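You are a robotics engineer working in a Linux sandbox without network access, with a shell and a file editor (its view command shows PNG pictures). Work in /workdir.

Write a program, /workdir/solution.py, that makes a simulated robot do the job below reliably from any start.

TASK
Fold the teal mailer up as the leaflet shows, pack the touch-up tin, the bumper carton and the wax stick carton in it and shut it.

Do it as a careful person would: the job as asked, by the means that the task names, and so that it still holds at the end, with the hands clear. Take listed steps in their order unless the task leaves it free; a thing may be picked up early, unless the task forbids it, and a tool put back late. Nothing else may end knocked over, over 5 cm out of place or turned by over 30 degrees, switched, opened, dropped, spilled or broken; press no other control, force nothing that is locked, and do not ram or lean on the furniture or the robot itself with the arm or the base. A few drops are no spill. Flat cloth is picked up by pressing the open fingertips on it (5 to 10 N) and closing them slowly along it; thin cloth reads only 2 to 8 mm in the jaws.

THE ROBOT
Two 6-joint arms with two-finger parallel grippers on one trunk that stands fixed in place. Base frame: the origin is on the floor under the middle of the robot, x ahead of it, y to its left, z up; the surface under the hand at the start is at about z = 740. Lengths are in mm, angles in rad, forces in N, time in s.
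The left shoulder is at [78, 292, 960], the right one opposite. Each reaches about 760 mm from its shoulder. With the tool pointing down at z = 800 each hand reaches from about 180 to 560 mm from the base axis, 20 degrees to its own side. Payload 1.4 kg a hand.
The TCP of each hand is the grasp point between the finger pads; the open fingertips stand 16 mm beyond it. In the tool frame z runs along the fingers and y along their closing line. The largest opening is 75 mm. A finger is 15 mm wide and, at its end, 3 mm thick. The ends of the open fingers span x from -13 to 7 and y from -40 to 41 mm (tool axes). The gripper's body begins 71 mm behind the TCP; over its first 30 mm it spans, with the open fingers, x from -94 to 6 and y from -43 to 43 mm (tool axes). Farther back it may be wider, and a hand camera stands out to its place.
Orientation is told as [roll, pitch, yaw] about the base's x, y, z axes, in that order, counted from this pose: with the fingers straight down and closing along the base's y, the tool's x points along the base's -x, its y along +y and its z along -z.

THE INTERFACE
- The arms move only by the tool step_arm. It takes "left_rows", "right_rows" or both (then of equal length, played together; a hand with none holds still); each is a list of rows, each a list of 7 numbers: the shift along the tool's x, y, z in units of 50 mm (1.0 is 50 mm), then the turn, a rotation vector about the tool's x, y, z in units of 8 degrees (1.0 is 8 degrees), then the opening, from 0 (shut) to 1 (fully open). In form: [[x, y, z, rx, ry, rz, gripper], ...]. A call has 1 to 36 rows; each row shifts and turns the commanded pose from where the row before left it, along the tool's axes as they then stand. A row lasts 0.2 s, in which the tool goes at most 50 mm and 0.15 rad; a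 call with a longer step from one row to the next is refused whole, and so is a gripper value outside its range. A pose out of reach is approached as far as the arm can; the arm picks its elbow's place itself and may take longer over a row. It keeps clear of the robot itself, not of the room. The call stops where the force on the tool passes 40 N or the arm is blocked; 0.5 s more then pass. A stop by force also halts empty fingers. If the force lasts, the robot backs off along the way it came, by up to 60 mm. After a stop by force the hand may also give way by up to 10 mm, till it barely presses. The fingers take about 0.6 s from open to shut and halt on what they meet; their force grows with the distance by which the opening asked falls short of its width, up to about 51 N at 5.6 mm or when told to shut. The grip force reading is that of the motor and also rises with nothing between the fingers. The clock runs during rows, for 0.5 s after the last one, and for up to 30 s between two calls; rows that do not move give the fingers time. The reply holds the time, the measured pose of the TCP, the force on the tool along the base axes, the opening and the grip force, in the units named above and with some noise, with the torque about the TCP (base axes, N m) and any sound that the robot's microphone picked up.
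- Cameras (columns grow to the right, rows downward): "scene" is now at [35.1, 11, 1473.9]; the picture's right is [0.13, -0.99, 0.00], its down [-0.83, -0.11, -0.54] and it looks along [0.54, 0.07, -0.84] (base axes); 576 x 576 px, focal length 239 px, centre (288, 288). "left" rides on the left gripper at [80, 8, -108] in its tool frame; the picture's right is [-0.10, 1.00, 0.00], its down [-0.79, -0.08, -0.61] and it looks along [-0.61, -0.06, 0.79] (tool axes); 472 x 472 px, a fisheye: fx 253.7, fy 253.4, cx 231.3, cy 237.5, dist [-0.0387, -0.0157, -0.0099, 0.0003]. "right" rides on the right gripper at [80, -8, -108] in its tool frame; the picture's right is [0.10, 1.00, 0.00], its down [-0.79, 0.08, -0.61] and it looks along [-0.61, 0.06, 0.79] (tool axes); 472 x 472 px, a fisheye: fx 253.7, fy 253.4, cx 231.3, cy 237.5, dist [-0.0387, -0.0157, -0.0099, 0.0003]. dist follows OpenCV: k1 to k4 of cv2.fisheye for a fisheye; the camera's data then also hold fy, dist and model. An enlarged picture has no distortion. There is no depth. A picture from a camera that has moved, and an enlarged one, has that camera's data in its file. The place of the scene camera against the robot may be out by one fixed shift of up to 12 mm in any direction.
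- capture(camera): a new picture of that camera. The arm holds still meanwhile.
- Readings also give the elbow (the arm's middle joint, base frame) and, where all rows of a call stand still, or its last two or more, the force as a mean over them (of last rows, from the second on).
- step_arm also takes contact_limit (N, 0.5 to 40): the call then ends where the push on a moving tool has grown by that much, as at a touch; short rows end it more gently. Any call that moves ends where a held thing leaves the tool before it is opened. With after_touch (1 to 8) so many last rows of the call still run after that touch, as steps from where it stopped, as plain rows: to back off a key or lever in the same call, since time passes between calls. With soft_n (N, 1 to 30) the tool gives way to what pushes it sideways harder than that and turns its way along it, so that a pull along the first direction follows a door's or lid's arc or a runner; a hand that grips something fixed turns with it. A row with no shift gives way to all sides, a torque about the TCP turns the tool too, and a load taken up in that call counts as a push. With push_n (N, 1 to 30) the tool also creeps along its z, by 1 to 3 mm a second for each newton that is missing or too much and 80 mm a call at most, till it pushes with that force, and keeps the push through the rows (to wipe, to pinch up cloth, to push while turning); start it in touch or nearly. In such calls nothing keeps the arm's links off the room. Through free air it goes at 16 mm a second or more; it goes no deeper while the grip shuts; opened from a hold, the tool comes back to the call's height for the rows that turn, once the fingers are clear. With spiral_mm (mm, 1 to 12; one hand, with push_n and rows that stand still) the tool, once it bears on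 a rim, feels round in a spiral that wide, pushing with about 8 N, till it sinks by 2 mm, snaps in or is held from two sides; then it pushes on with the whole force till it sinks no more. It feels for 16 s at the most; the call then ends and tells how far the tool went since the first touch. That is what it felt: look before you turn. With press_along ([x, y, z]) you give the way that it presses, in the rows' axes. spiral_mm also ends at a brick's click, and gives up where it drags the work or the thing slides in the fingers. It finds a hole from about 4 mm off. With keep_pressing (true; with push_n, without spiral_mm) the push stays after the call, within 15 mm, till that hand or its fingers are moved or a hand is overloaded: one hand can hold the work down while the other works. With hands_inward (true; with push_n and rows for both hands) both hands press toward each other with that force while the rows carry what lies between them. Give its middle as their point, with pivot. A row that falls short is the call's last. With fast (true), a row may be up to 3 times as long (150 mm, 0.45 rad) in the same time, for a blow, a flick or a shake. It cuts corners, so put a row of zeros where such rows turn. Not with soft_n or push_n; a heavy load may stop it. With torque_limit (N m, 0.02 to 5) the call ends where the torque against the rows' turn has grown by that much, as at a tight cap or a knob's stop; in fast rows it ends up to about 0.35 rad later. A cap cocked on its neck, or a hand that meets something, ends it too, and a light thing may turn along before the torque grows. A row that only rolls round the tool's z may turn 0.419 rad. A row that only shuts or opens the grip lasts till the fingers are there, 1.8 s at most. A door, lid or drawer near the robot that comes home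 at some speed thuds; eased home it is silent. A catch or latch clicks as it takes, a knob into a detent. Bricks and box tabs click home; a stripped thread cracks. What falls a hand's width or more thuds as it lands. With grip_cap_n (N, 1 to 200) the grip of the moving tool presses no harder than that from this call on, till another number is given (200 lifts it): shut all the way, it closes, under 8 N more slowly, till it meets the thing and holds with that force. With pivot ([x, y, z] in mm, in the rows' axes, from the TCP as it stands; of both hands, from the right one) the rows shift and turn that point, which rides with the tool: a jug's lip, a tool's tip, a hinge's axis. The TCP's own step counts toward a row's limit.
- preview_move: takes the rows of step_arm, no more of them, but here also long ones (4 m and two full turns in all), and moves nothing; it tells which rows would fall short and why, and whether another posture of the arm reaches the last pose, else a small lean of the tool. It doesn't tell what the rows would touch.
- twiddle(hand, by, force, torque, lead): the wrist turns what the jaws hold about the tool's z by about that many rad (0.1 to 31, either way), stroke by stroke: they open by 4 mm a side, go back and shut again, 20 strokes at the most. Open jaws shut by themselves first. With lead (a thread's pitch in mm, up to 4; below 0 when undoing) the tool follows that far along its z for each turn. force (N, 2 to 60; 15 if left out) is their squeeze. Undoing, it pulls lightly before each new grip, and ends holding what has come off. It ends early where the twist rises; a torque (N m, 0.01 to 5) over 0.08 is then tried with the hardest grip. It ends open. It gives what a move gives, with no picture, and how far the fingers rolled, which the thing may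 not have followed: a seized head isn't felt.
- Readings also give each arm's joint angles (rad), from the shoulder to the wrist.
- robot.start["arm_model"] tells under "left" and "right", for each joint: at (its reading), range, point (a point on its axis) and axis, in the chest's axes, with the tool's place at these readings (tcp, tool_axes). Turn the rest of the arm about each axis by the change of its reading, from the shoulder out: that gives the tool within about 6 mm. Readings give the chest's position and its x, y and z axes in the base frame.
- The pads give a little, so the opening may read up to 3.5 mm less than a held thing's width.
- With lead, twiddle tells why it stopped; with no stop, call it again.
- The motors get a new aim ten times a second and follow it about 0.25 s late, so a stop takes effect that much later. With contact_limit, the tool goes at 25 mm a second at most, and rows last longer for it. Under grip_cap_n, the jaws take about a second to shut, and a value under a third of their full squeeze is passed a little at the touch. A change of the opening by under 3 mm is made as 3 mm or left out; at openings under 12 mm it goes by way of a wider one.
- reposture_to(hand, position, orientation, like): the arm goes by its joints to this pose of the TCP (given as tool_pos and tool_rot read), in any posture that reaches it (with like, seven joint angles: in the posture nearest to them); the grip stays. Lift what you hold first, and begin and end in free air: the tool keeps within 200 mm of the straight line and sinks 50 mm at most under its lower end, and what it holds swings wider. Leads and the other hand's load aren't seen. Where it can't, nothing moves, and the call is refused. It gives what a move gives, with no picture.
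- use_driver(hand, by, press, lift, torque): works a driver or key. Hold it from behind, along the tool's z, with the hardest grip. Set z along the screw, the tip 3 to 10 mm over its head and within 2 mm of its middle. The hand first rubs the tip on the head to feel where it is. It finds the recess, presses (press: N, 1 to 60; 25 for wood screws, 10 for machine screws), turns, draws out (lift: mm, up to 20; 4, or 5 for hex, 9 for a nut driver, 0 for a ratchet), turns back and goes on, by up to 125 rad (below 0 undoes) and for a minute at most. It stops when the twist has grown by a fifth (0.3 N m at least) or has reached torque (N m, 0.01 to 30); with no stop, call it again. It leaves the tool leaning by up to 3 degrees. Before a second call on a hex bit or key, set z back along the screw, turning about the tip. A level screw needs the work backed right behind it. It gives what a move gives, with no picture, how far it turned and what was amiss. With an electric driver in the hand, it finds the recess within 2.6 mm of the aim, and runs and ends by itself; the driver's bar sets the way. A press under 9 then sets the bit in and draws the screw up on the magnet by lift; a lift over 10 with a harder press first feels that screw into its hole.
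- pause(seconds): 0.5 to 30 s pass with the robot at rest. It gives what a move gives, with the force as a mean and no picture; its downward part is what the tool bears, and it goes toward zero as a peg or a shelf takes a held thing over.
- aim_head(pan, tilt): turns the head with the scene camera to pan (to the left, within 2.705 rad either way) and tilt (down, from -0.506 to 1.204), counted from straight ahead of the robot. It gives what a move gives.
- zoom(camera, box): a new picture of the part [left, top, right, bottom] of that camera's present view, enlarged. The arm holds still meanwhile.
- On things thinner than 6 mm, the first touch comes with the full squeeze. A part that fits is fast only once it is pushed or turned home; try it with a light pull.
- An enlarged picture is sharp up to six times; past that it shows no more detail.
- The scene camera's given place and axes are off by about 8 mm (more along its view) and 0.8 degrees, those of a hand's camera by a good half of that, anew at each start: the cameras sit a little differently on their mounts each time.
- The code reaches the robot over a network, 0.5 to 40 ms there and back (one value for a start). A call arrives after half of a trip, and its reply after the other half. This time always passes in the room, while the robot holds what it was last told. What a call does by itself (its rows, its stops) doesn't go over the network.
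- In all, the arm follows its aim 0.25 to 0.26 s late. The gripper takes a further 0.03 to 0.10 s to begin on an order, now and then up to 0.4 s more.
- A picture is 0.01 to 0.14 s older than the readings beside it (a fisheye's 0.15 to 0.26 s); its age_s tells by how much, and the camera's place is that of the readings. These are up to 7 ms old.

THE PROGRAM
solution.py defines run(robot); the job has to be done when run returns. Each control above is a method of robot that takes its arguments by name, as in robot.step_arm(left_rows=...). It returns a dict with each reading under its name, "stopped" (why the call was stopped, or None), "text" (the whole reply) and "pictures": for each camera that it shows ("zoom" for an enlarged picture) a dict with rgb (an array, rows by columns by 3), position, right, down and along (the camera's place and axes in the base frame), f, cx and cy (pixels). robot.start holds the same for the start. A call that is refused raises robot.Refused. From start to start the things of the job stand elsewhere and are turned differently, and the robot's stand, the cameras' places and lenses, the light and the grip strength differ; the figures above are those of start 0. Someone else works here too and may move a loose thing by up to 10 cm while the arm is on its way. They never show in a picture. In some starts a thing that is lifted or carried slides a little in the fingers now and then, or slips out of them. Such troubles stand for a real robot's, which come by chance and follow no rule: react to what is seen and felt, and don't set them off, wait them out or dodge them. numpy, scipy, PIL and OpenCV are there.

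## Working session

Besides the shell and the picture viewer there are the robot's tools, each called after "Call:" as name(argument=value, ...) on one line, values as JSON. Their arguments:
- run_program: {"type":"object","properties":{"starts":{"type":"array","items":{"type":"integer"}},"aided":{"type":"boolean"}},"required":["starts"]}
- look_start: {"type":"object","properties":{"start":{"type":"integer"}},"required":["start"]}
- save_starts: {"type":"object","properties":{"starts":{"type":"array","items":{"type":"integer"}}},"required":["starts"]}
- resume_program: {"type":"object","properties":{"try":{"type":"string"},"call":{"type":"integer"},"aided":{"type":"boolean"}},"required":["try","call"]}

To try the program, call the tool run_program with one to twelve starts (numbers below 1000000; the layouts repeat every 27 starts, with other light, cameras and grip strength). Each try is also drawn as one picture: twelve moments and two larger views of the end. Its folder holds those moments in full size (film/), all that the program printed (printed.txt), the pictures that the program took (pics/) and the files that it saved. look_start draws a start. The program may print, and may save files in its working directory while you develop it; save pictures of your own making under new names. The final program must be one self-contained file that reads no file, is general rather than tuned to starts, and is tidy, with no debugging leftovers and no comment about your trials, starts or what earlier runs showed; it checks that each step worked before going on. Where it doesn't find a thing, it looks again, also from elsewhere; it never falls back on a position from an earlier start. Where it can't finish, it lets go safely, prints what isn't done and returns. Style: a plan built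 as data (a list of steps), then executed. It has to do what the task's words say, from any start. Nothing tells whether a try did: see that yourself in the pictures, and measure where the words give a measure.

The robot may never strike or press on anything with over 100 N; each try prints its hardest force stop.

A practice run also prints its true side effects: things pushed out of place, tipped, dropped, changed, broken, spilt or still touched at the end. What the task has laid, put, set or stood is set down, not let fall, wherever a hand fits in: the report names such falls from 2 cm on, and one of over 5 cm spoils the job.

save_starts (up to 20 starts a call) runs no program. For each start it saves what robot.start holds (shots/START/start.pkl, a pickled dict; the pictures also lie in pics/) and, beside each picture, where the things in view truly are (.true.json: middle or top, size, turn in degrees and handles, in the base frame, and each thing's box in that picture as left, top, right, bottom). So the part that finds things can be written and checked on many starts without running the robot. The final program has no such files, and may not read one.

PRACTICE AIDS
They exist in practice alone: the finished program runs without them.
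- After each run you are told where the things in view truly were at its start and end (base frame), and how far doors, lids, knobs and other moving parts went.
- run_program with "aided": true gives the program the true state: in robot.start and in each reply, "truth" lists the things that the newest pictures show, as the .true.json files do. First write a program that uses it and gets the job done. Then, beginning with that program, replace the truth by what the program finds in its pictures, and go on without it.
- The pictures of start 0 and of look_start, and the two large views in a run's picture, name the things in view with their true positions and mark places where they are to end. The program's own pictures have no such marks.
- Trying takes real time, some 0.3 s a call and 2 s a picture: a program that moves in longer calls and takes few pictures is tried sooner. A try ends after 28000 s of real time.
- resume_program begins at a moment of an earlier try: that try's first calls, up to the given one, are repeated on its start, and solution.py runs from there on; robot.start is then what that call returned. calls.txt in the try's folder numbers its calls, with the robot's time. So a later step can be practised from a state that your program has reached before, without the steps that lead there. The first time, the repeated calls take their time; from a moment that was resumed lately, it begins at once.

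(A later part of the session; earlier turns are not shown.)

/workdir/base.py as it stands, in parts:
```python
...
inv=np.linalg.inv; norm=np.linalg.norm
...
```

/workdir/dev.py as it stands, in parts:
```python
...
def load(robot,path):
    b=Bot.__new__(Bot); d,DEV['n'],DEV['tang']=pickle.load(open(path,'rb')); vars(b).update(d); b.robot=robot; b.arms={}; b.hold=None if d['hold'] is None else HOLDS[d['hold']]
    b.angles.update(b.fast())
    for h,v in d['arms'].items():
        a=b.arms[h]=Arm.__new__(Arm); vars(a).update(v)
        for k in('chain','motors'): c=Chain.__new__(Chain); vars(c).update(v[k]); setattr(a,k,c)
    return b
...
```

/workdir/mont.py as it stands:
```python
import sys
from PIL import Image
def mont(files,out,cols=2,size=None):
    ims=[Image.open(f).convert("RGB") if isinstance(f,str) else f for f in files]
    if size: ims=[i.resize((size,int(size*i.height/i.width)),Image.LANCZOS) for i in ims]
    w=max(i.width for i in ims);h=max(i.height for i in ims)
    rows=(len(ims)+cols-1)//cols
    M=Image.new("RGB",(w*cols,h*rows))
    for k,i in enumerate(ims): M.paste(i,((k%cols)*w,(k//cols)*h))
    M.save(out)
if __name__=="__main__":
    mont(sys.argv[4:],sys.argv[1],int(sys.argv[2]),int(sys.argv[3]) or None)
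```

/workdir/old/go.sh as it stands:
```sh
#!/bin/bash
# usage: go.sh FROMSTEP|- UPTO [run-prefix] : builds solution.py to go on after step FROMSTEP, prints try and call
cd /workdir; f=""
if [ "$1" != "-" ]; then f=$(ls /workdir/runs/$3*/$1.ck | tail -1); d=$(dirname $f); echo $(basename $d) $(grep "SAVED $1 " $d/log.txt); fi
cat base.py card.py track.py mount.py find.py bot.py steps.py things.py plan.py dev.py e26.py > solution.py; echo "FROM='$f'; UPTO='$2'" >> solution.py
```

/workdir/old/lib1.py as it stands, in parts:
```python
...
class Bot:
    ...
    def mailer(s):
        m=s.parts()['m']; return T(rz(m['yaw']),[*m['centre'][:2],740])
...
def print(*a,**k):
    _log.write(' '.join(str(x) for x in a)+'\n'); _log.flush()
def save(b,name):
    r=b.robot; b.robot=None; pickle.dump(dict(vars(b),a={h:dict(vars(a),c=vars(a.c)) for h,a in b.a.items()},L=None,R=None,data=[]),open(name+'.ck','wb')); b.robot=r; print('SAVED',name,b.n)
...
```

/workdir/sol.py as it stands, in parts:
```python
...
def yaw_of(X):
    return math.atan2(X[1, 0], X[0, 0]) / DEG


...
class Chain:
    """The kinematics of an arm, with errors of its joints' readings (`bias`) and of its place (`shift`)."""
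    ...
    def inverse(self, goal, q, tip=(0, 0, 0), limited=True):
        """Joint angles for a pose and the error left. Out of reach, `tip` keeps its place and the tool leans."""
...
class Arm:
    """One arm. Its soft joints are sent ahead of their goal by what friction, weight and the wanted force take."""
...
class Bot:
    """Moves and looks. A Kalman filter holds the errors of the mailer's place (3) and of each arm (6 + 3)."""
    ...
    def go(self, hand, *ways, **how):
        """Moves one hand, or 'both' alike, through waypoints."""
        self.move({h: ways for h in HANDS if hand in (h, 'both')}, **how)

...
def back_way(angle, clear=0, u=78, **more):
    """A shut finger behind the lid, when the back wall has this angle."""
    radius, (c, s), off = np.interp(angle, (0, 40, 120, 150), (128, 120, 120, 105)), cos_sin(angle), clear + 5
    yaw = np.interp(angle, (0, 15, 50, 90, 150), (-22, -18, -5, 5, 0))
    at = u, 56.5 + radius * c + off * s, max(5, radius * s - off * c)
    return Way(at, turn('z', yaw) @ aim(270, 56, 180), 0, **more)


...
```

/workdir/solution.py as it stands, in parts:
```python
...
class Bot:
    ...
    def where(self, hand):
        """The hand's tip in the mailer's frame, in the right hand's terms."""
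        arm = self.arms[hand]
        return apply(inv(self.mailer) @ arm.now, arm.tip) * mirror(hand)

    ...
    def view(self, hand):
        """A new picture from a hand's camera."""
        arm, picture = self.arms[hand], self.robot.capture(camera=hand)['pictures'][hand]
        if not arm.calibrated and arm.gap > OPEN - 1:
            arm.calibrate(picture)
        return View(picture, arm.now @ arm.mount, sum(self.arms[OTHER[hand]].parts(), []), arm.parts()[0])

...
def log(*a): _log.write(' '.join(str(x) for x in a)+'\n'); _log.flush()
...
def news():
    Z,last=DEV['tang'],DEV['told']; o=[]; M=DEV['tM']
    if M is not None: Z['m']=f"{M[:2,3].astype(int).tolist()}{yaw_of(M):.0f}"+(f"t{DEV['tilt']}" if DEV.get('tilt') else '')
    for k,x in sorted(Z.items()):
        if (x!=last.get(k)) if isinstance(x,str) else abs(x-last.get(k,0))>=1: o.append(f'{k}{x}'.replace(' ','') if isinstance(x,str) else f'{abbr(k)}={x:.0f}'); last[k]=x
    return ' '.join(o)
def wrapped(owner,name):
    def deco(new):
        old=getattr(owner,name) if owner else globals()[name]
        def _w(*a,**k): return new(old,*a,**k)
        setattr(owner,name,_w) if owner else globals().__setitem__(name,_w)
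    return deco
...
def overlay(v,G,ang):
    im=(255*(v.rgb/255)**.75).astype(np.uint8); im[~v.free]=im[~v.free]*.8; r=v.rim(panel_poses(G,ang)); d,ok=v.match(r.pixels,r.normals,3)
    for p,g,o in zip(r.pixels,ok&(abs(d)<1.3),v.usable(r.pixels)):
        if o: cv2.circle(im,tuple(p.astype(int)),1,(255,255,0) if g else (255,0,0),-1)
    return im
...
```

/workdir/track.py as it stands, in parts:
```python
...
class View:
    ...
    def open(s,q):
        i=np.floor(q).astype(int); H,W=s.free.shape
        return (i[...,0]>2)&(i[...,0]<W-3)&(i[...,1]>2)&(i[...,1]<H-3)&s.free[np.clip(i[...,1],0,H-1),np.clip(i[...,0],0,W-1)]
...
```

```bash
cd /workdir && cat src/4_robot.py
```

```text
# ---- The arms ----

TIP = vec(2, 0, 16)  # the end of the shut fingers, in the tool's frame
OPEN = 75
FINGERTIP = vec(5.3, 39, 14.6)  # the corner of an open finger that the hand's camera sees, and its outlines in pixels
FINGERTIP_OUTLINES = {-1: [(-19, 27), (-2.2, 1.3), (0, 0), (2.4, 1.5), (6.7, 17), (7.2, 40)],
                      1: [(0, 40), (-2.9, 8), (-2.3, 1.5), (0, 0), (2.3, 1.3), (22, 28.5)]}


class Chain:
    """The kinematics of an arm, with errors of its joints' readings (`bias`) and of its place (`shift`)."""

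    def __init__(self, model, chest):
        self.joints = [i for i, (low, high) in enumerate(model['range']) if high > low]
        self.zero, self.limits, points, axes = (np.array(model[key])[self.joints]
                                                for key in ('at', 'range', 'point', 'axis'))
        self.points, self.axes = points + chest, axes / norm(axes, axis=1)[:, None]
        self.tool = pose(from_axes(model['tool_axes']), np.add(model['tcp'], chest))
        self.bias, self.shift = np.zeros(6), np.zeros(3)

    def span(self, below, above):
        """The readings between which the joints stay so many degrees from their stops, as read and in truth."""
        low, high = self.limits.T
        return low + below * DEG - np.minimum(self.bias, 0), high - above * DEG - np.maximum(self.bias, 0)

    def forward(self, q):
        """The tool's pose, its Jacobian and a point on each joint's axis."""
        X, axes, points = pose(p=self.shift), [], []
        for axis, point, angle in zip(self.axes, self.points, q + self.bias - self.zero):
            axes.append(X[:3, :3] @ axis)
            points.append(apply(X, point))
            R = rotation(axis * angle)
            X = X @ pose(R, point - R @ point)
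        X, axes, points = X @ self.tool, np.array(axes), np.array(points)
        return X, np.vstack([np.cross(axes, X[:3, 3] - points).T, axes.T]), points

    def inverse(self, goal, q, tip=(0, 0, 0), limited=True):
        """Joint angles for a pose and the error left. Out of reach, `tip` keeps its place and the tool leans."""
        low, high = self.span(vec(3, 3, 27, 3, 3, 3), 3) if limited else (q - 9, q + 9)
        q, weights = np.clip(q, low, high), vec(1, 1, 1, 40, 40, 40)
        for _ in range(60):
            X, J, _ = self.forward(q)
            error = np.r_[apply(goal, tip) - apply(X, tip), rotvec_of(goal @ inv(X))]
            J = np.vstack([J[:3] - skew(X[:3, :3] @ tip) @ J[3:], J[3:]]) * weights[:, None]
            for _ in range(4):
                step = np.linalg.solve(J.T @ J + np.eye(6), J.T @ (weights * error))
                stuck = (q <= low) & (step < 0) | (q >= high) & (step > 0)
                if not stuck.any():
                    break
                J[:, stuck] = 0
            q = np.clip(q + step * min(1, .3 / (np.abs(step).max() + 1e-12)), low, high)
            if np.abs(step).max() < 1e-4:
                break
        return q, norm(np.r_[error[:3], error[3:] / DEG])


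def hand_parts(hand, gap):
    """The gripper as convex bodies in the tool's frame."""
    side = -SIDE[hand]
    sections = [cuboid(xs, (gap / 2, gap / 2 + thickness), (z,)) for xs, thickness, z in
                (((-2, 5), 3, 16), ((-32, 6), 10, -28), ((-62, 6), 24, -57), ((-82, 6), 24, -57), ((-82, 6), 24, -71))]
    fingers = [np.vstack(sections[k:k + 2]) * (1, sign, 1) for sign in (1, -1) for k in (0, 1, 3)]
    body = [cuboid((-88, 5), (-43, 43), (-68, -88)), cylinder((-43.5, 0, -88), (-43.5, 0, -190), 29)]
    camera = [cylinder((-20, 0, -132), (85, 8 * side, -118), 6, 4),
              cuboid((-12, 12), (-12, 12), (-24, 0)) @ turn('y', -37.7).T + (80, 8 * side, -108)]
    return fingers + body, camera + [cuboid((-94, -65), (-13, 13), (-85, -112))]


class Way:
    """A waypoint of the right hand; the left hand takes its mirror image.

    The tool's point `tip` goes to `at`, by `step` in a row at most. There the tool has the orientation `R` and the
    opening `gap` (None: as before) and exerts `force`, and the card's `creases` should have the given angles.
    """

    def __init__(self, at, R, gap=None, force=(0, 0, 0), tip=TIP, creases=None, step=25):
        self.at, self.R, self.gap, self.force, self.tip = vec(*at), R, gap, vec(*force), vec(*tip)
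        self.creases, self.step = creases or {}, step

    def moved(self, shift, step=25):
        return Way(self.at + shift, self.R, self.gap, tip=self.tip, step=step)

    def of(self, hand):
        """The pose of the tip, the tip in the tool's frame and the force, for this hand."""
        across, tool = mirror(hand), vec(1, SIDE[hand], 1)
        return pose(across[:, None] * self.R * tool, self.at * across), self.tip * tool, self.force * across


class Arm:
    """One arm. Its soft joints are sent ahead of their goal by what friction, weight and the wanted force take."""

    STIFFNESS = vec(80, 80, 80, 12, 10, 10) * 1000  # N mm per rad

    def __init__(self, hand, start):
        self.hand, side = hand, -SIDE[hand]
        self.motors, self.chain = (Chain(start['arm_model'][hand], start['chest position']) for _ in range(2))
        camera_axes = (-.097 * side, .995, 0), (-.787, -.077 * side, -.612), (-.609, -.06 * side, .791)
        self.mount = pose(from_axes(camera_axes), (80, 8 * side, -108))
        self.calibrated = False
        self.read(start)
        self.home = self.goal = self.q
        self.sent, self.opening, self.tip = self.now, self.gap, TIP
        self.lead, self.load = np.zeros(6), np.zeros(3)

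    @property
    def now(self):
        return self.chain.forward(self.q)[0]

    @property
    def wanted(self):
        return self.chain.forward(self.goal)[0]

    def read(self, reply):
        R = Rotation.from_euler('xyz', reply[f'{self.hand}_tool_rot']).as_matrix() @ DOWNWARD
        rough = np.array(reply[f'{self.hand}_joint angles'])[self.motors.joints]
        self.q = self.motors.inverse(pose(R, reply[f'{self.hand}_tool_pos']), rough, limited=False)[0]
        self.gap = reply[f'{self.hand}_finger_gap']
        self.force, self.torque = vec(*reply[f'{self.hand}_wrist_force']), 1000 * vec(*reply[f'{self.hand}_torque'])

    def off_centre(self):
        """How far from the middle between the fingers the force on them acts, in the right hand's terms."""
        return np.cross(self.force, self.torque) @ self.now[:3, 1] * SIDE[self.hand] / (self.force @ self.force + 1)

    def lag(self):
        """How far each joint trails its command when it turns down and when it turns up."""
        X, J, points = self.chain.forward(self.goal)
        torque = np.zeros(6)
        for centre, mass, n in ((apply(X, (-35, 0, -110)), 1, 6), (points[3], .6, 3), (points[2], .9, 2)):
            torque[:n] += mass * 9.81e-3 * np.sum(np.cross(centre - points, (0, 0, -1)) * J[3:].T, 1)[:n]
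        friction = vec(8.2, 6.7, 9.4, 13.6, 14.7, 14.3) + vec(0, 2.6, 2.3, 7.7, 15.8, 0) * np.abs(torque)
        sag = vec(0, .6, .3, 3.5, 11.4, 0) * torque
        return (-friction - sag) / 1000, (friction - sag) / 1000

    def command(self):
        """The pose and the opening to send for the present goal."""
        X, J, _ = self.chain.forward(self.goal)
        torque = J.T @ np.r_[self.load, np.cross(X[:3, :3] @ self.tip, self.load)]
        q = np.clip(self.goal + self.lead + torque / self.STIFFNESS, *self.chain.span(.6, .6))
        return self.motors.forward(q)[0], self.opening

    def follow(self, X):
        """Takes a pose as the new goal and gives its command."""
        before, self.goal = self.goal, self.chain.inverse(X, self.goal, self.tip)[0]
        (low, high), lead = self.lag(), self.lead + 8 * (self.goal - before)
        self.lead = np.where(self.goal > before, np.minimum(lead, high), np.maximum(lead, low))
        return self.command()

    def trim(self):
        """Gives a command that makes up for what the joints still miss of their goal."""
        error, (low, high) = self.goal - self.q, self.lag()
        lead = np.select([error > .0012, error < -.0012],
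                         [np.maximum(self.lead + error, high), np.minimum(self.lead + error, low)], self.lead)
        self.lead = np.clip(lead, 2 * low, 2 * high)
        return self.command()

    def halt(self):
        """Takes the place where the arm has stopped as its goal."""
        self.goal, self.load = self.q, np.zeros(3)
        self.lead = self.motors.inverse(self.sent, self.q, limited=False)[0] - self.q

    def parts(self, q=None, gap=None):
        """The arm as convex bodies: those that its own camera sees, and the others, with the upper arm last."""
        X, J, points = self.chain.forward(self.q if q is None else q)
        seen, unseen = ([apply(X, part) for part in parts]
                        for parts in hand_parts(self.hand, self.gap if gap is None else gap))
        wrist, pitch_axis, yaw_axis = apply(X, (-43.5, 0, -185)), J[3:, 3], J[3:, 4]
        out = yaw_axis * np.sign((wrist - points[3]) @ yaw_axis)
        return seen, unseen + [cylinder(wrist + 32 * out, wrist + 92 * out, 36) + 6 * X[:3, 2],
                               cylinder(wrist - 45 * out, wrist + 45 * out, 25),
                               cylinder(points[3] - 33 * pitch_axis, points[3] + 33 * pitch_axis, 33),
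                               cylinder(points[2], points[3], 30), cylinder(points[1], points[2], 35)]

    def parts_at(self, way, frame):
        """The corners of the forearm and hand at a waypoint; None if that is out of reach or too near the stand."""
        X, tip, _ = way.of(self.hand)
        q, error = self.chain.inverse(frame @ X @ pose(p=-tip), self.home, tip)
        corners = np.vstack(sum(self.parts(q, OPEN), [])[:-1])
        return corners if error < 1 and not ((corners[:, 0] < 197) & (corners[:, 2] < 920)).any() else None

    def calibrate(self, picture):
        """Corrects the camera's place on the hand by where it shows the open fingertips."""
        view, side = View(picture, self.mount), -SIDE[self.hand]
        shade = np.log(cv2.GaussianBlur(view.rgb[..., 1].astype(np.float32), (0, 0), .6) + 10)
        tips, pixels, clearness = np.array([FINGERTIP * (1, sign, 1) for sign in (-1, 1)]), [], []
        for sign, pixel in zip((-1, 1), view.pixels(tips)):
            points, normals = [], []
            for a, b in itertools.pairwise(np.array(FINGERTIP_OUTLINES[sign * side]) * (side, 1)):
                count = int(min(norm(b - a) / 2 + 3, 10))
                points += [a + (b - a) * (i + .5) / count for i in range(count)]
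                normals += [(b - a)[::-1] * (side, -side) / norm(b - a)] * count
            for span, step in ((20, 1), (1, .1)):
                trials = pixel + np.array(list(itertools.product(np.arange(-span, span + .01, step), repeat=2)))
                edge = trials[:, None] + points
                rise = view.sample(shade, edge + normals) - view.sample(shade, edge - normals)
                score = np.clip(rise, -.2, .9).mean(1)
                pixel = trials[score.argmax()]
            pixels.append(pixel)
            clearness.append(score.max())
        fit = least_squares(lambda shift: (view.pixels(tips - shift) - pixels).ravel(), np.zeros(3))
        if min(clearness) > .25 and np.abs(fit.fun).max() < 1.5:
            self.mount, self.calibrated = pose(p=fit.x) @ self.mount, True


# ---- The robot and what it knows ----

class Bot:
    """Moves and looks. A Kalman filter holds the errors of the mailer's place (3) and of each arm (6 + 3)."""

    def __init__(self, robot):
        self.robot = robot
        self.arms = {hand: Arm(hand, robot.start) for hand in HANDS}
        for hand, arm in self.arms.items():
            arm.calibrate(robot.start['pictures'][hand])
        self.head_error = np.eye(4)
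        self.errors = np.zeros(21)
        self.covariance = np.diag(np.r_[1, 1, .01, np.tile(np.r_[vec(.7, 1, 1, 3, 3, 4) * DEG, 6, 4, 3], 2)] ** 2)
        self.mailer, self.angles = None, dict.fromkeys(CREASES, 0.)
        self.site = None  # where the mailer is to lie
        self.near_limit = self.far_limit = None  # the table is known to be free between these distances
        self.items, self.packed, self.latched = {}, set(), set()
        self.hold = self.carried = None
        self.clicks = 0

    def where(self, hand):
        """The hand's tip in the mailer's frame, in the right hand's terms."""
        arm = self.arms[hand]
        return apply(inv(self.mailer) @ arm.now, arm.tip) * mirror(hand)

    def miss(self, hand, frame=None):
        """How far the hand's tip is from its goal, in the right hand's terms."""
        arm, frame = self.arms[hand], self.mailer if frame is None else frame
        return (apply(arm.now, arm.tip) - apply(arm.wanted, arm.tip)) @ frame[:3, :3] * mirror(hand)

    def angle(self, hand, crease):
        return self.angles[crease if crease in PANELS else f'{hand} {crease}']

    def shape(self, hand, panel, **creases):
        """The pose of a panel in the right hand's terms, with some creases at other angles than now."""
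        name, = sided(hand, {panel: None})
        flip = pose(np.diag(mirror(hand)))
        return flip @ fold({**self.angles, **sided(hand, creases)})[name] @ flip

    def take(self, reply):
        self.clicks += str(reply.get('heard')).count('click')
        for arm in self.arms.values():
            arm.read(reply)

    def wait(self, seconds):
        self.take(self.robot.pause(seconds=seconds))

    def go(self, hand, *ways, **how):
        """Moves one hand, or 'both' alike, through waypoints."""
        self.move({h: ways for h in HANDS if hand in (h, 'both')}, **how)

    def move(self, paths, frame=None, settle=1, trim=0, **options):
        """Moves the hands through their waypoints in step, rests for `settle` rows and trims up to `trim` times."""
        frame, commands = self.mailer if frame is None else frame, {hand: [] for hand in paths}
        for ways in zip(*paths.values()):
            legs, rows = [], 1
            for hand, way in zip(paths, ways):
                arm = self.arms[hand]
                X, arm.tip, force = way.of(hand)
                start, end = arm.wanted @ pose(p=arm.tip), frame @ X
                rows = max(rows, math.ceil(norm(end[:3, 3] - start[:3, 3]) / way.step - .01),
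                           math.ceil(norm(rotvec_of(inv(start) @ end)) / DEG / 6 - .01))
                legs.append((arm, start, end, arm.opening if way.gap is None else way.gap, frame[:3, :3] @ force))
                self.angles.update(sided(hand, way.creases))
            for arm, start, end, gap, force in legs:
                openings, loads = sweep(arm.opening, gap, rows), sweep(arm.load, force, rows)
                for t, opening, load in zip(sweep(0, 1, rows), openings, loads):
                    arm.opening, arm.load = opening, load
                    commands[arm.hand].append(arm.follow(blend(start, end, t) @ pose(p=-arm.tip)))
        self.send({hand: rows + rows[-1:] * settle for hand, rows in commands.items()}, **options)
        for _ in range(trim):
            if astray := [hand for hand in paths if norm(self.miss(hand, frame)) > 1]:
                self.send({hand: [self.arms[hand].trim()] * 2 for hand in astray})

    def send(self, commands, **options):
        """Plays equally long lists of commanded poses and openings, as rows that the robot accepts."""
        done, count = 0, len(next(iter(commands.values())))
        while done < count:
            rows, sent, numbers = {h: [] for h in commands}, {h: [self.arms[h].sent] for h in commands}, []
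            while done < count and len(numbers) < 36:
                moves = {hand: inv(sent[hand][-1]) @ commands[hand][done][0] for hand in commands}
                parts = math.ceil(max(max(norm(X[:3, 3]) / 49, norm(rotvec_of(X)) / .148, .1) for X in moves.values()))
                for hand, X in moves.items():
                    shift, twist = X[:3, 3] / parts, rotvec_of(X) / parts
                    sent[hand].append(sent[hand][-1] @ pose(rotation(twist), shift))
                    opening = np.clip(commands[hand][done][1] / OPEN, 0, 1)
                    rows[hand].append(np.r_[shift / 50, twist / (8 * DEG), opening].tolist())
                numbers.append(done)
                done += parts == 1
            reply = self.robot.step_arm(**{f'{hand}_rows': x for hand, x in rows.items()}, **options)
            self.take(reply)
            stop, fell_short, options = reply['stopped'] or '', self.note_sent(reply, sent), {}
            if 'left the tool' in stop:  # card that springs from the fingers ends a call too, and slackens both arms
                done = min(numbers[int(re.search(r'row (\d+)', stop)[1]) - 1] + 1, count - 1)
                commands = {hand: commands.get(hand) or [arm.command()] * count for hand, arm in self.arms.items()}
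            elif stop or fell_short:
                for hand in HANDS if stop else commands:
                    self.arms[hand].halt()
                raise Trouble('a hand was held up')

    def note_sent(self, reply, sent):
        """Keeps track of the pose that each arm was last told; true if a row fell short."""
        reports = {hand: re.search(r'row (\d+):.*?short by ([\d.]+) mm and ([\d.]+) rad',
                                   reply.get(f'{hand} hand out of reach, approached as far as the arm can', ''))
                   for hand in sent}
        last = min(int(report[1]) if report else len(sent[hand]) - 1 for hand, report in reports.items())
        for hand, report in reports.items():
            arm, (before, after) = self.arms[hand], sent[hand][last - 1:last + 1]
            if report and int(report[1]) == last:
                shift, twist = norm(after[:3, 3] - before[:3, 3]), norm(rotvec_of(inv(before) @ after)) + 1e-9
                missing = float(report[2]) / shift if shift > 100 * twist else float(report[3]) / twist
                after = blend(before, after, max(1 - missing, 0))
            arm.sent = after
        if reply['stopped']:
            for arm in self.arms.values():
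                arm.sent = arm.motors.forward(arm.q)[0]
        return any(reports.values())

    def reposture(self, hand, way, frame):
        """Sends an arm to a waypoint by its joints; whatever stopped it before, its command is then known again."""
        arm = self.arms[hand]
        X, arm.tip, arm.load = way.of(hand)
        arm.goal = arm.chain.inverse(frame @ X @ pose(p=-arm.tip), arm.home, arm.tip)[0]
        arm.lead = np.mean(arm.lag(), 0)
        sent, like = arm.command()[0], np.zeros(7)
        like[arm.motors.joints] = arm.goal
        orientation = Rotation.from_matrix(sent[:3, :3] @ DOWNWARD).as_euler('xyz')
        self.take(self.robot.reposture_to(hand=hand, position=sent[:3, 3].tolist(), orientation=orientation.tolist(),
                                          like=like.tolist()))
        arm.sent = sent

    def view(self, hand):
        """A new picture from a hand's camera."""
        arm, picture = self.arms[hand], self.robot.capture(camera=hand)['pictures'][hand]
        if not arm.calibrated and arm.gap > OPEN - 1:
            arm.calibrate(picture)
        return View(picture, arm.now @ arm.mount, sum(self.arms[OTHER[hand]].parts(), []), arm.parts()[0])

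    def head_view(self, centre, half_width):
        """A new enlarged picture from the head, of so many pixels to either side of a point."""
        whole = self.robot.capture(camera='scene')['pictures']['scene']
        u, v = View(whole, self.head_error @ camera_pose(whole)).pixels(centre)
        box = np.clip([u - half_width, v - half_width, u + half_width, v + half_width], 0, len(whole['rgb']))
        picture = self.robot.zoom(camera='scene', box=box.tolist())['pictures']['zoom']
        parts = [part for arm in self.arms.values() for part in sum(arm.parts(), [])]
        return View(picture, self.head_error @ camera_pose(picture), parts)

    def align_head(self, view):
        """Corrects the head camera's pose by where it shows the mailer."""
        spread = np.diag(np.repeat([12, DEG], 3) ** 2)
        fit = refine(view, inv(view.pose) @ self.mailer, spread, self.angles, self.slack())
        if agreement(fit) > .45:
            corrected = self.mailer @ inv(fit.pose)
            self.head_error, view.pose = corrected @ inv(view.pose) @ self.head_error, corrected

    def slack(self):
        return {name: .5 if abs(angle) < 1 else 1 if name in self.fast() else 3 for name, angle in self.angles.items()}

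    def fast(self):
        """The creases that latched side walls hold fast, with their angles."""
        held = {'outer': 90, 'top': 81, 'inner': 99, 'front ear': 90, 'back ear': 90, 'front': 89.5, 'back': 89}
        return {name: angle for hand in self.latched for name, angle in sided(hand, held).items()}

    def doubt(self, distance, angle):
        self.covariance[:3, :3] += np.diag(vec(distance, distance, angle * DEG) ** 2)

    def place(self, mailer):
        """Takes a rough pose for the mailer and forgets the last one."""
        self.mailer, self.covariance[:3], self.covariance[:, :3] = mailer, 0, 0
        self.doubt(15, 2)

    def look(self, hand, loose=(), moved=1.5, enough=.6):
        """Looks at the mailer with a hand's camera, and searches round it if it is not as expected."""
        if not self.observe(hand, self.view(hand), loose, moved, enough=enough):
            view, expected = self.view(hand), self.mailer
            found = search(view, self.angles, expected, 130, 30)
            seen = self.observe(hand, view, loose, 2 * moved, found, .75 * enough)
            if not (seen and close(self.mailer, expected, 25, 8)):
                raise Trouble('the mailer is not as expected')

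    def observe(self, hand, view, loose=(), moved=1.5, start=None, enough=.45):
        """Corrects the mailer's place, its creases and the arm's errors by a picture; false if they do not fit it.

        `loose` tells by how many degrees some creases may be off, and `moved` how far the mailer may have slid.
        """
        arm, slack = self.arms[hand], {**self.slack(), **sided(hand, dict(loose))}
        own = slice(3, 12) if hand == 'left' else slice(12, 21)
        self.doubt(moved, moved / 3)
        tool, J, _ = arm.chain.forward(arm.q)
        back = view.pose[:3, :3].T

        def twist_about(point):
            return np.block([[back, -back @ skew(view.pose[:3, 3] - point)], [0 * back, back]])

        H = np.zeros((6, 21))
        H[:, :3] = twist_about(self.mailer[:3, 3])[:, [0, 1, 5]]
        H[:, own] = -twist_about(tool[:3, 3]) @ np.c_[J, np.eye(6, 3)]
        backlash = twist_about(apply(tool, TIP)) * np.repeat([1.3, .4 * DEG], 3)
        spread = H @ self.covariance @ H.T + backlash @ backlash.T
        fit = best_fit(view, self.mailer, spread, self.angles, slack, start)
        if agreement(fit) < enough:
            return False
        gain = self.covariance @ H.T @ inv(spread)
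        change = gain @ fit.twist
        self.covariance -= gain @ (spread - fit.covariance) @ gain.T
        self.errors += change
        self.mailer = flat(*(self.mailer[:2, 3] + change[:2]), yaw_of(self.mailer) + change[2] / DEG)
        for each, part in zip(self.arms.values(), change[3:].reshape(2, 9)):
            each.chain.bias, each.chain.shift = each.chain.bias + part[:6], each.chain.shift + part[6:]
        # Whatever the filter leaves unexplained is taken up by the shift, so that the tip is right where it is now.
        arm.chain.shift = self.errors[own][6:].copy()
        arm.chain.shift += apply(self.mailer @ inv(arm.mount @ fit.pose), arm.tip) - apply(arm.now, arm.tip)
        self.angles.update({name: fit.angles[name] for name in CREASES
                            if slack[name] > 1 and fit.spread[name] < .7 * slack[name]})
        return True
```

```bash
cd /workdir && cat go.sh; python3 - <<'E'
import sys; sys.path.insert(0,'/workdir')
from sol import *
import pickle
np.set_printoptions(precision=1,suppress=True,linewidth=200)
class U(pickle.Unpickler):
    def find_class(s,m,n):
        import sol
        return getattr(sol,n) if hasattr(sol,n) and not m.startswith('numpy') else super().find_class(m,n)
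d,n,t=U(open('runs/132_start94/13.ck','rb')).load()
b=Bot.__new__(Bot); vars(b).update(d); b.arms={}
for h,v in d['arms'].items():
    a=b.arms[h]=Arm.__new__(Arm); vars(a).update(v)
    for k in('chain','motors'): c=Chain.__new__(Chain); vars(c).update(v[k]); setattr(a,k,c)
print({k:round(x) for k,x in b.angles.items()}); print(t)
a=b.arms['left']; print(np.degrees(a.chain.limits).T, b.mailer[:3,3], yaw_of(b.mailer))
def send(cmds,**k):
    q=a.q
    for X,g in cmds['left']:
        q=a.motors.inverse(X,q,limited=False)[0]; print(np.degrees(q))
    print('goal',np.degrees(a.goal),np.degrees(a.lead))
b.send=send; b.hold=None
B=b.angles['back']
b.go('left',back_way(B,14,78+135),back_way(B,14,78+90),settle=0)
b.go('left',back_way(70,14,78),back_way(70,3,78,step=6),settle=0)
E
```

```text
#!/bin/bash
# usage: go.sh FROMSTEP|- UPTO [run-prefix] [shake list] : builds solution.py to go on after step number FROMSTEP, prints try and call; go.sh final
cd /workdir; f=""; cat src/*.py > solution.py; [ "$1" = final ] && exit
if [ "$1" != "-" ]; then f=$(ls /workdir/runs/$3*/$1.ck | tail -1); d=$(dirname $f); echo $(basename $d) $(grep "SAVED $1 " $d/log.txt | tail -1); fi
cat dev.py >> solution.py; echo "FROM='$f'; UPTO=$2; SHAKE=[$4]" >> solution.py
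{'front': 82, 'back': 72, 'lid': 1, 'tuck': 0, 'left front ear': 90, 'left back ear': 86, 'left outer': 0, 'left top': 0, 'left inner': 25, 'left wing': 0, 'right front ear': 90, 'right back ear': 90, 'right outer': 0, 'right top': 0, 'right inner': 0, 'right wing': 18}
{'left outer': -0.0, 'left back ear': 87.1, 'back': 73.7, 'left top': 3.1, 'left front ear': 91.0, 'front': 83.5, 'left inner': 21.0, 'left wing': 0.0, 'lid': -1.5, 'right outer': 0.0, 'right back ear': 91.7, 'tou': '[508, 403, 751]65', 'bum': '[567, -310, 750]179', 'wax': '[659, -190, 749]-174', 'm': '[405, 6]-92', 'right front ear': 90.6, 'right inner': 0.5, 'right top': 0.3, 'right wing': 18.1, 'tuck': -0.0}
[[-148.  -88.    2.  -88.    2. -118.]
 [ 173.  118.  175.   88.  178.  118.]] [406.1   5.4 740. ] -92.57078876320526
[ 3.1 39.7 81.7 62.3 75.9  1.5]
[ 1.  43.6 76.3 64.6 69.8 -0.8]
[-0.9 48.  70.1 67.4 63.8 -3. ]
[-2.6 53.2 62.9 71.1 57.8 -5.3]
[-4.  59.3 54.1 75.8 51.9 -7.6]
[ -5.2  66.9  42.4  82.3  46.1 -10.1]
[ -6.3  73.   33.2  85.9  40.2 -11.2]
[-7.3 77.  27.9 85.9 34.3 -9. ]
[-4.2 77.6 27.9 85.9 32.3 -8.8]
[ -2.2  78.3  27.9  85.9  29.8 -10.2]
goal [-2.6 76.8 29.  85.  31.4 -9.8] [ 0.5  1.5 -1.1  0.9 -1.6 -0.5]
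[ 0.5 71.4 35.8 77.  33.  -3.3]
[ 3.2 69.8 38.7 71.5 34.   2.1]
[ 5.9 69.1 39.8 67.3 35.1  7.2]
[ 8.5 71.1 37.  64.3 36.3 11.9]
[ 8.6 66.8 43.9 62.1 36.3 12. ]
[ 8.6 64.5 48.  60.2 36.3 12.1]
goal [ 8.2 66.7 47.  61.  35.4 11.2] [ 0.5 -2.2  1.  -0.8  1.   0.8]
```

```bash
cd /workdir && ./go.sh 13 14 132_start94 && cat >> solution.py <<'E'

@wrapped(Bot,'send')
def _(old,b,cmds,**k):
    if DEV['n']<273 or DEV['n']>290: return old(b,cmds,**k)
    for i in range(len(cmds['left'])):
        old(b,{h:c[i:i+1] for h,c in cmds.items()})
        log('   row',i,news(),np.round(b.where('left')),np.degrees(b.arms['left'].q))
        if DEV['n']<284:
            v=b.view('left'); Image.fromarray(overlay(v,inv(v.pose)@b.mailer,b.angles)).save(f"r{i}.jpg")
E
```

```text
132_start94 SAVED 13 271
```

Call:
resume_program(try="132_start94", call=271, aided=true)

```text
start 94: the program ran to its end; ended at 532 s after 32 calls; force stops 0; side effects: kit box is still touched; picture: runs/133_start94/film.png
truly, at the start (base frame, mm): teal mailer middle [371.0, 111.0, 741.0], turned -67.0 degrees; touch-up tin middle [508.0, 403.0, 751.0], turned 65.0 degrees; teal mailer inside top [375.0, 112.0, 743.0], turned -67.0 degrees; bumper carton middle [557.0, -189.0, 750.0], turned -136.0 degrees; wax stick carton middle [659.0, -190.0, 749.0], turned -174.0 degrees; teal mailer left outer wall middle [318.0, 238.0, 741.0], turned to -0.0 degrees (shut 90.0, open 0.0); teal mailer left back ear middle [405.0, 261.0, 741.0], turned to 0.0 degrees (shut 90.0, open 0.0); teal mailer back wall middle [455.0, 146.0, 741.0], turned to -0.0 degrees (shut 90.0, open 0.0); teal mailer left wall top middle [303.0, 273.0, 741.0], turned to 0.0 degrees (shut 90.0, open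 0.0); teal mailer left front ear middle [240.0, 191.0, 741.0], turned to -0.0 degrees (shut 90.0, open 0.0); teal mailer front wall middle [287.0, 75.0, 741.0], turned to 0.0 degrees (shut 90.0, open 0.0); teal mailer left inner wall middle [288.0, 307.0, 741.0], turned to 0.0 degrees (shut 90.0, open 0.0); teal mailer left lid wing middle [492.0, 289.0, 741.0], turned to 0.0 degrees (shut 90.0, open 0.0); teal mailer lid middle [537.0, 181.0, 741.0], turned to -0.0 degrees (shut 90.0, open 0.0); teal mailer right outer wall middle [425.0, -17.0, 741.0], turned to -0.0 degrees (shut 90.0, open 0.0); teal mailer right back ear middle [502.0, 30.0, 741.0], turned to 0.0 degrees (shut 90.0, open 0.0)
truly, at the end (base frame, mm): teal mailer middle [405.0, 6.0, 741.0], turned -92.0 degrees; touch-up tin middle [508.0, 403.0, 751.0], turned 65.0 degrees; teal mailer inside top [409.0, 6.0, 743.0], turned -92.0 degrees; wax stick carton middle [659.0, -190.0, 749.0], turned -174.0 degrees; teal mailer right front ear middle [366.0, -92.0, 777.0], turned to 90.5 degrees (shut 90.0, open 0.0); teal mailer right back ear middle [433.0, -94.0, 774.0], turned to 91.7 degrees (shut 90.0, open 0.0); teal mailer front wall middle [345.0, 9.0, 776.0], turned to 83.5 degrees (shut 90.0, open 0.0); teal mailer right outer wall middle [400.0, -132.0, 742.0], turned to 0.0 degrees (shut 90.0, open 0.0); teal mailer back wall middle [461.0, 4.0, 776.0], turned to 90.6 degrees (shut 90.0, open 0.0); teal mailer right wall top middle [399.0, -169.0, 742.0], turned to 0.3 degrees (shut 90.0, open 0.0); teal mailer left lid wing middle [466.0, 122.0, 865.0], turned to 0.2 degrees (shut 90.0, open 0.0); teal mailer right lid wing middle [449.0, -112.0, 865.0], turned to 18.1 degrees (shut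 90.0, open 0.0); teal mailer left inner wall middle [413.0, 216.0, 756.0], turned to 21.0 degrees (shut 90.0, open 0.0); teal mailer lid middle [461.0, 4.0, 865.0], turned to -1.0 degrees (shut 90.0, open 0.0); teal mailer right inner wall middle [397.0, -207.0, 742.0], turned to 0.5 degrees (shut 90.0, open 0.0); teal mailer left wall top middle [412.0, 182.0, 742.0], turned to 3.1 degrees (shut 90.0, open 0.0)
truly, parts that move: teal mailer left outer wall turns from 90 (shut) to 0 (open) degrees: -0 at the start, -2.9 to 2.4 on the way, 0 at the end; teal mailer left back ear turns from 90 (shut) to 0 (open) degrees: 0 at the start, -78.2 to 152.5 on the way, 87.1 at the end; teal mailer back wall turns from 90 (shut) to 0 (open) degrees: -0 at the start, -0 to 162.4 on the way, 90.6 at the end; teal mailer left wall top turns from 90 (shut) to 0 (open) degrees: 0 at the start, -0.8 to 15.2 on the way, 3.1 at the end; teal mailer left front ear turns from 90 (shut) to 0 (open) degrees: -0 at the start, -77 to 158.7 on the way, 90.9 at the end; teal mailer front wall turns from 90 (shut) to 0 (open) degrees: 0 at the start, 0 to 162.4 on the way, 83.5 at the end; teal mailer left inner wall turns from 90 (shut) to 0 (open) degrees: 0 at the start, 0 to 44.3 on the way, 21 at the end; teal mailer left lid wing turns from 90 (shut) to 0 (open) degrees: 0 at the start, -0.1 to 0.2 on the way, 0.2 at the end
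```

```bash
cd /workdir && d=$(ls -d runs/133*); cat $d/log.txt | cut -c1-200 | head -40; python3 mont.py /tmp/m.jpg 3 472 $d/v273.jpg $d/r[0-4].jpg
```

```text
== 14 stand the back wall upright
[272] straighten:9 back=74 bum[567,-310,750]179 front=84 lbe=87 lfe=91 li=21 lt=3 lid=-2 m[405,6]-92 rbe=92 rfe=91 rw=18 tou[508,403,751]65 wax[659,-190,749]-174 | l [166,107,117] e[-3,2,7] g0
[273] see l straighten:10 204 0.85  [ 3.2  1.6 -0.4] back:71/74 lt:0/3 front:82/84 li:25/21
   row 0  [148. 102. 105.] [ 0.3 73.  37.4 77.6 31.7 -5. ]
   row 1  [125. 105. 108.] [ 2.9 70.6 40.9 71.6 32.4  0.6]
   row 2 back=75 [101. 108. 109.] [ 5.8 69.6 42.  67.  33.6  5.8]
   row 3  [ 77. 110. 109.] [ 8.5 70.1 40.8 64.6 34.7 10.5]
   row 4 back=76 [ 76. 107. 111.] [ 8.7 67.5 45.1 62.1 35.2 11.2]
   row 5 back=78 [ 77. 101. 111.] [ 8.7 65.3 49.4 60.  35.3 11.5]
   row 6  [ 77. 102. 112.] [ 8.7 65.2 49.5 59.7 35.2 11.5]
[285] straighten:15  | l [77,102,112] e[-1,-1,1] g0
   row 0 back=82 [ 78.  88. 116.] [ 8.8 62.  54.7 59.3 35.1  9.7]
[286] straighten:16  | l [78,88,116] e[0,-1,0] g0
   row 0 back=86 [ 78.  74. 118.] [ 9.1 60.4 57.4 60.9 35.2  7.7]
[287] straighten:16  | l [78,74,118] e[0,-3,0] g0
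   row 0 back=91 [ 79.  64. 120.] [ 9.2 58.6 60.4 61.3 35.1  5.8]
[288] straighten:16  | l [79,64,120] e[1,-2,1] g0
   row 0  [ 79.  64. 121.] [ 9.2 58.4 60.5 61.2 35.   5.4]
[289] straighten:16  | l [79,64,121] e[1,-2,1] g0
   row 0  [ 79.  64. 121.] [ 9.2 58.3 60.7 61.  34.9  5.1]
   row 1  [ 80.  70. 121.] [ 9.  59.2 58.8 61.3 35.   5.9]
   row 2  [ 80.  75. 119.] [ 8.9 60.6 56.7 61.7 35.   6.3]
   row 3  [ 79.  81. 117.] [ 8.9 62.3 53.8 62.6 35.   6.6]
   row 4  [ 79.  83. 117.] [ 8.8 63.  52.6 63.2 35.   7.4]
   row 5  [ 79.  89. 118.] [ 8.8 64.1 50.2 63.6 35.   8.1]
   row 6  [103.  94. 117.] [ 5.9 65.1 48.5 66.9 35.   4.7]
   row 7  [127.  92. 116.] [ 3.3 66.8 45.2 72.7 34.9 -0.5]
   row 8  [147.  94. 116.] [ 1.  69.  40.9 78.  35.  -4.6]
   row 9  [169.  93. 117.] [-1.4 71.3 36.2 83.8 35.3 -8.9]
   row 10  [171.  91. 117.] [-1.6 71.4 36.1 84.5 35.4 -9.5]
   row 11  [171.  91. 117.] [-1.6 71.3 36.3 84.4 35.4 -9.5]
[301] straighten:17  | l [171,91,117] e[3,-1,2] g0
[302] see l straighten:18 239 0.89  [-1.9 -4.2 -1.8] lbe:84/87 back:89/91 lt:0/3 front:84/84 li:24/21
[303] straighten:20  | l [217,90,115] e[4,-2,0] g0
SAVED 14 303
```

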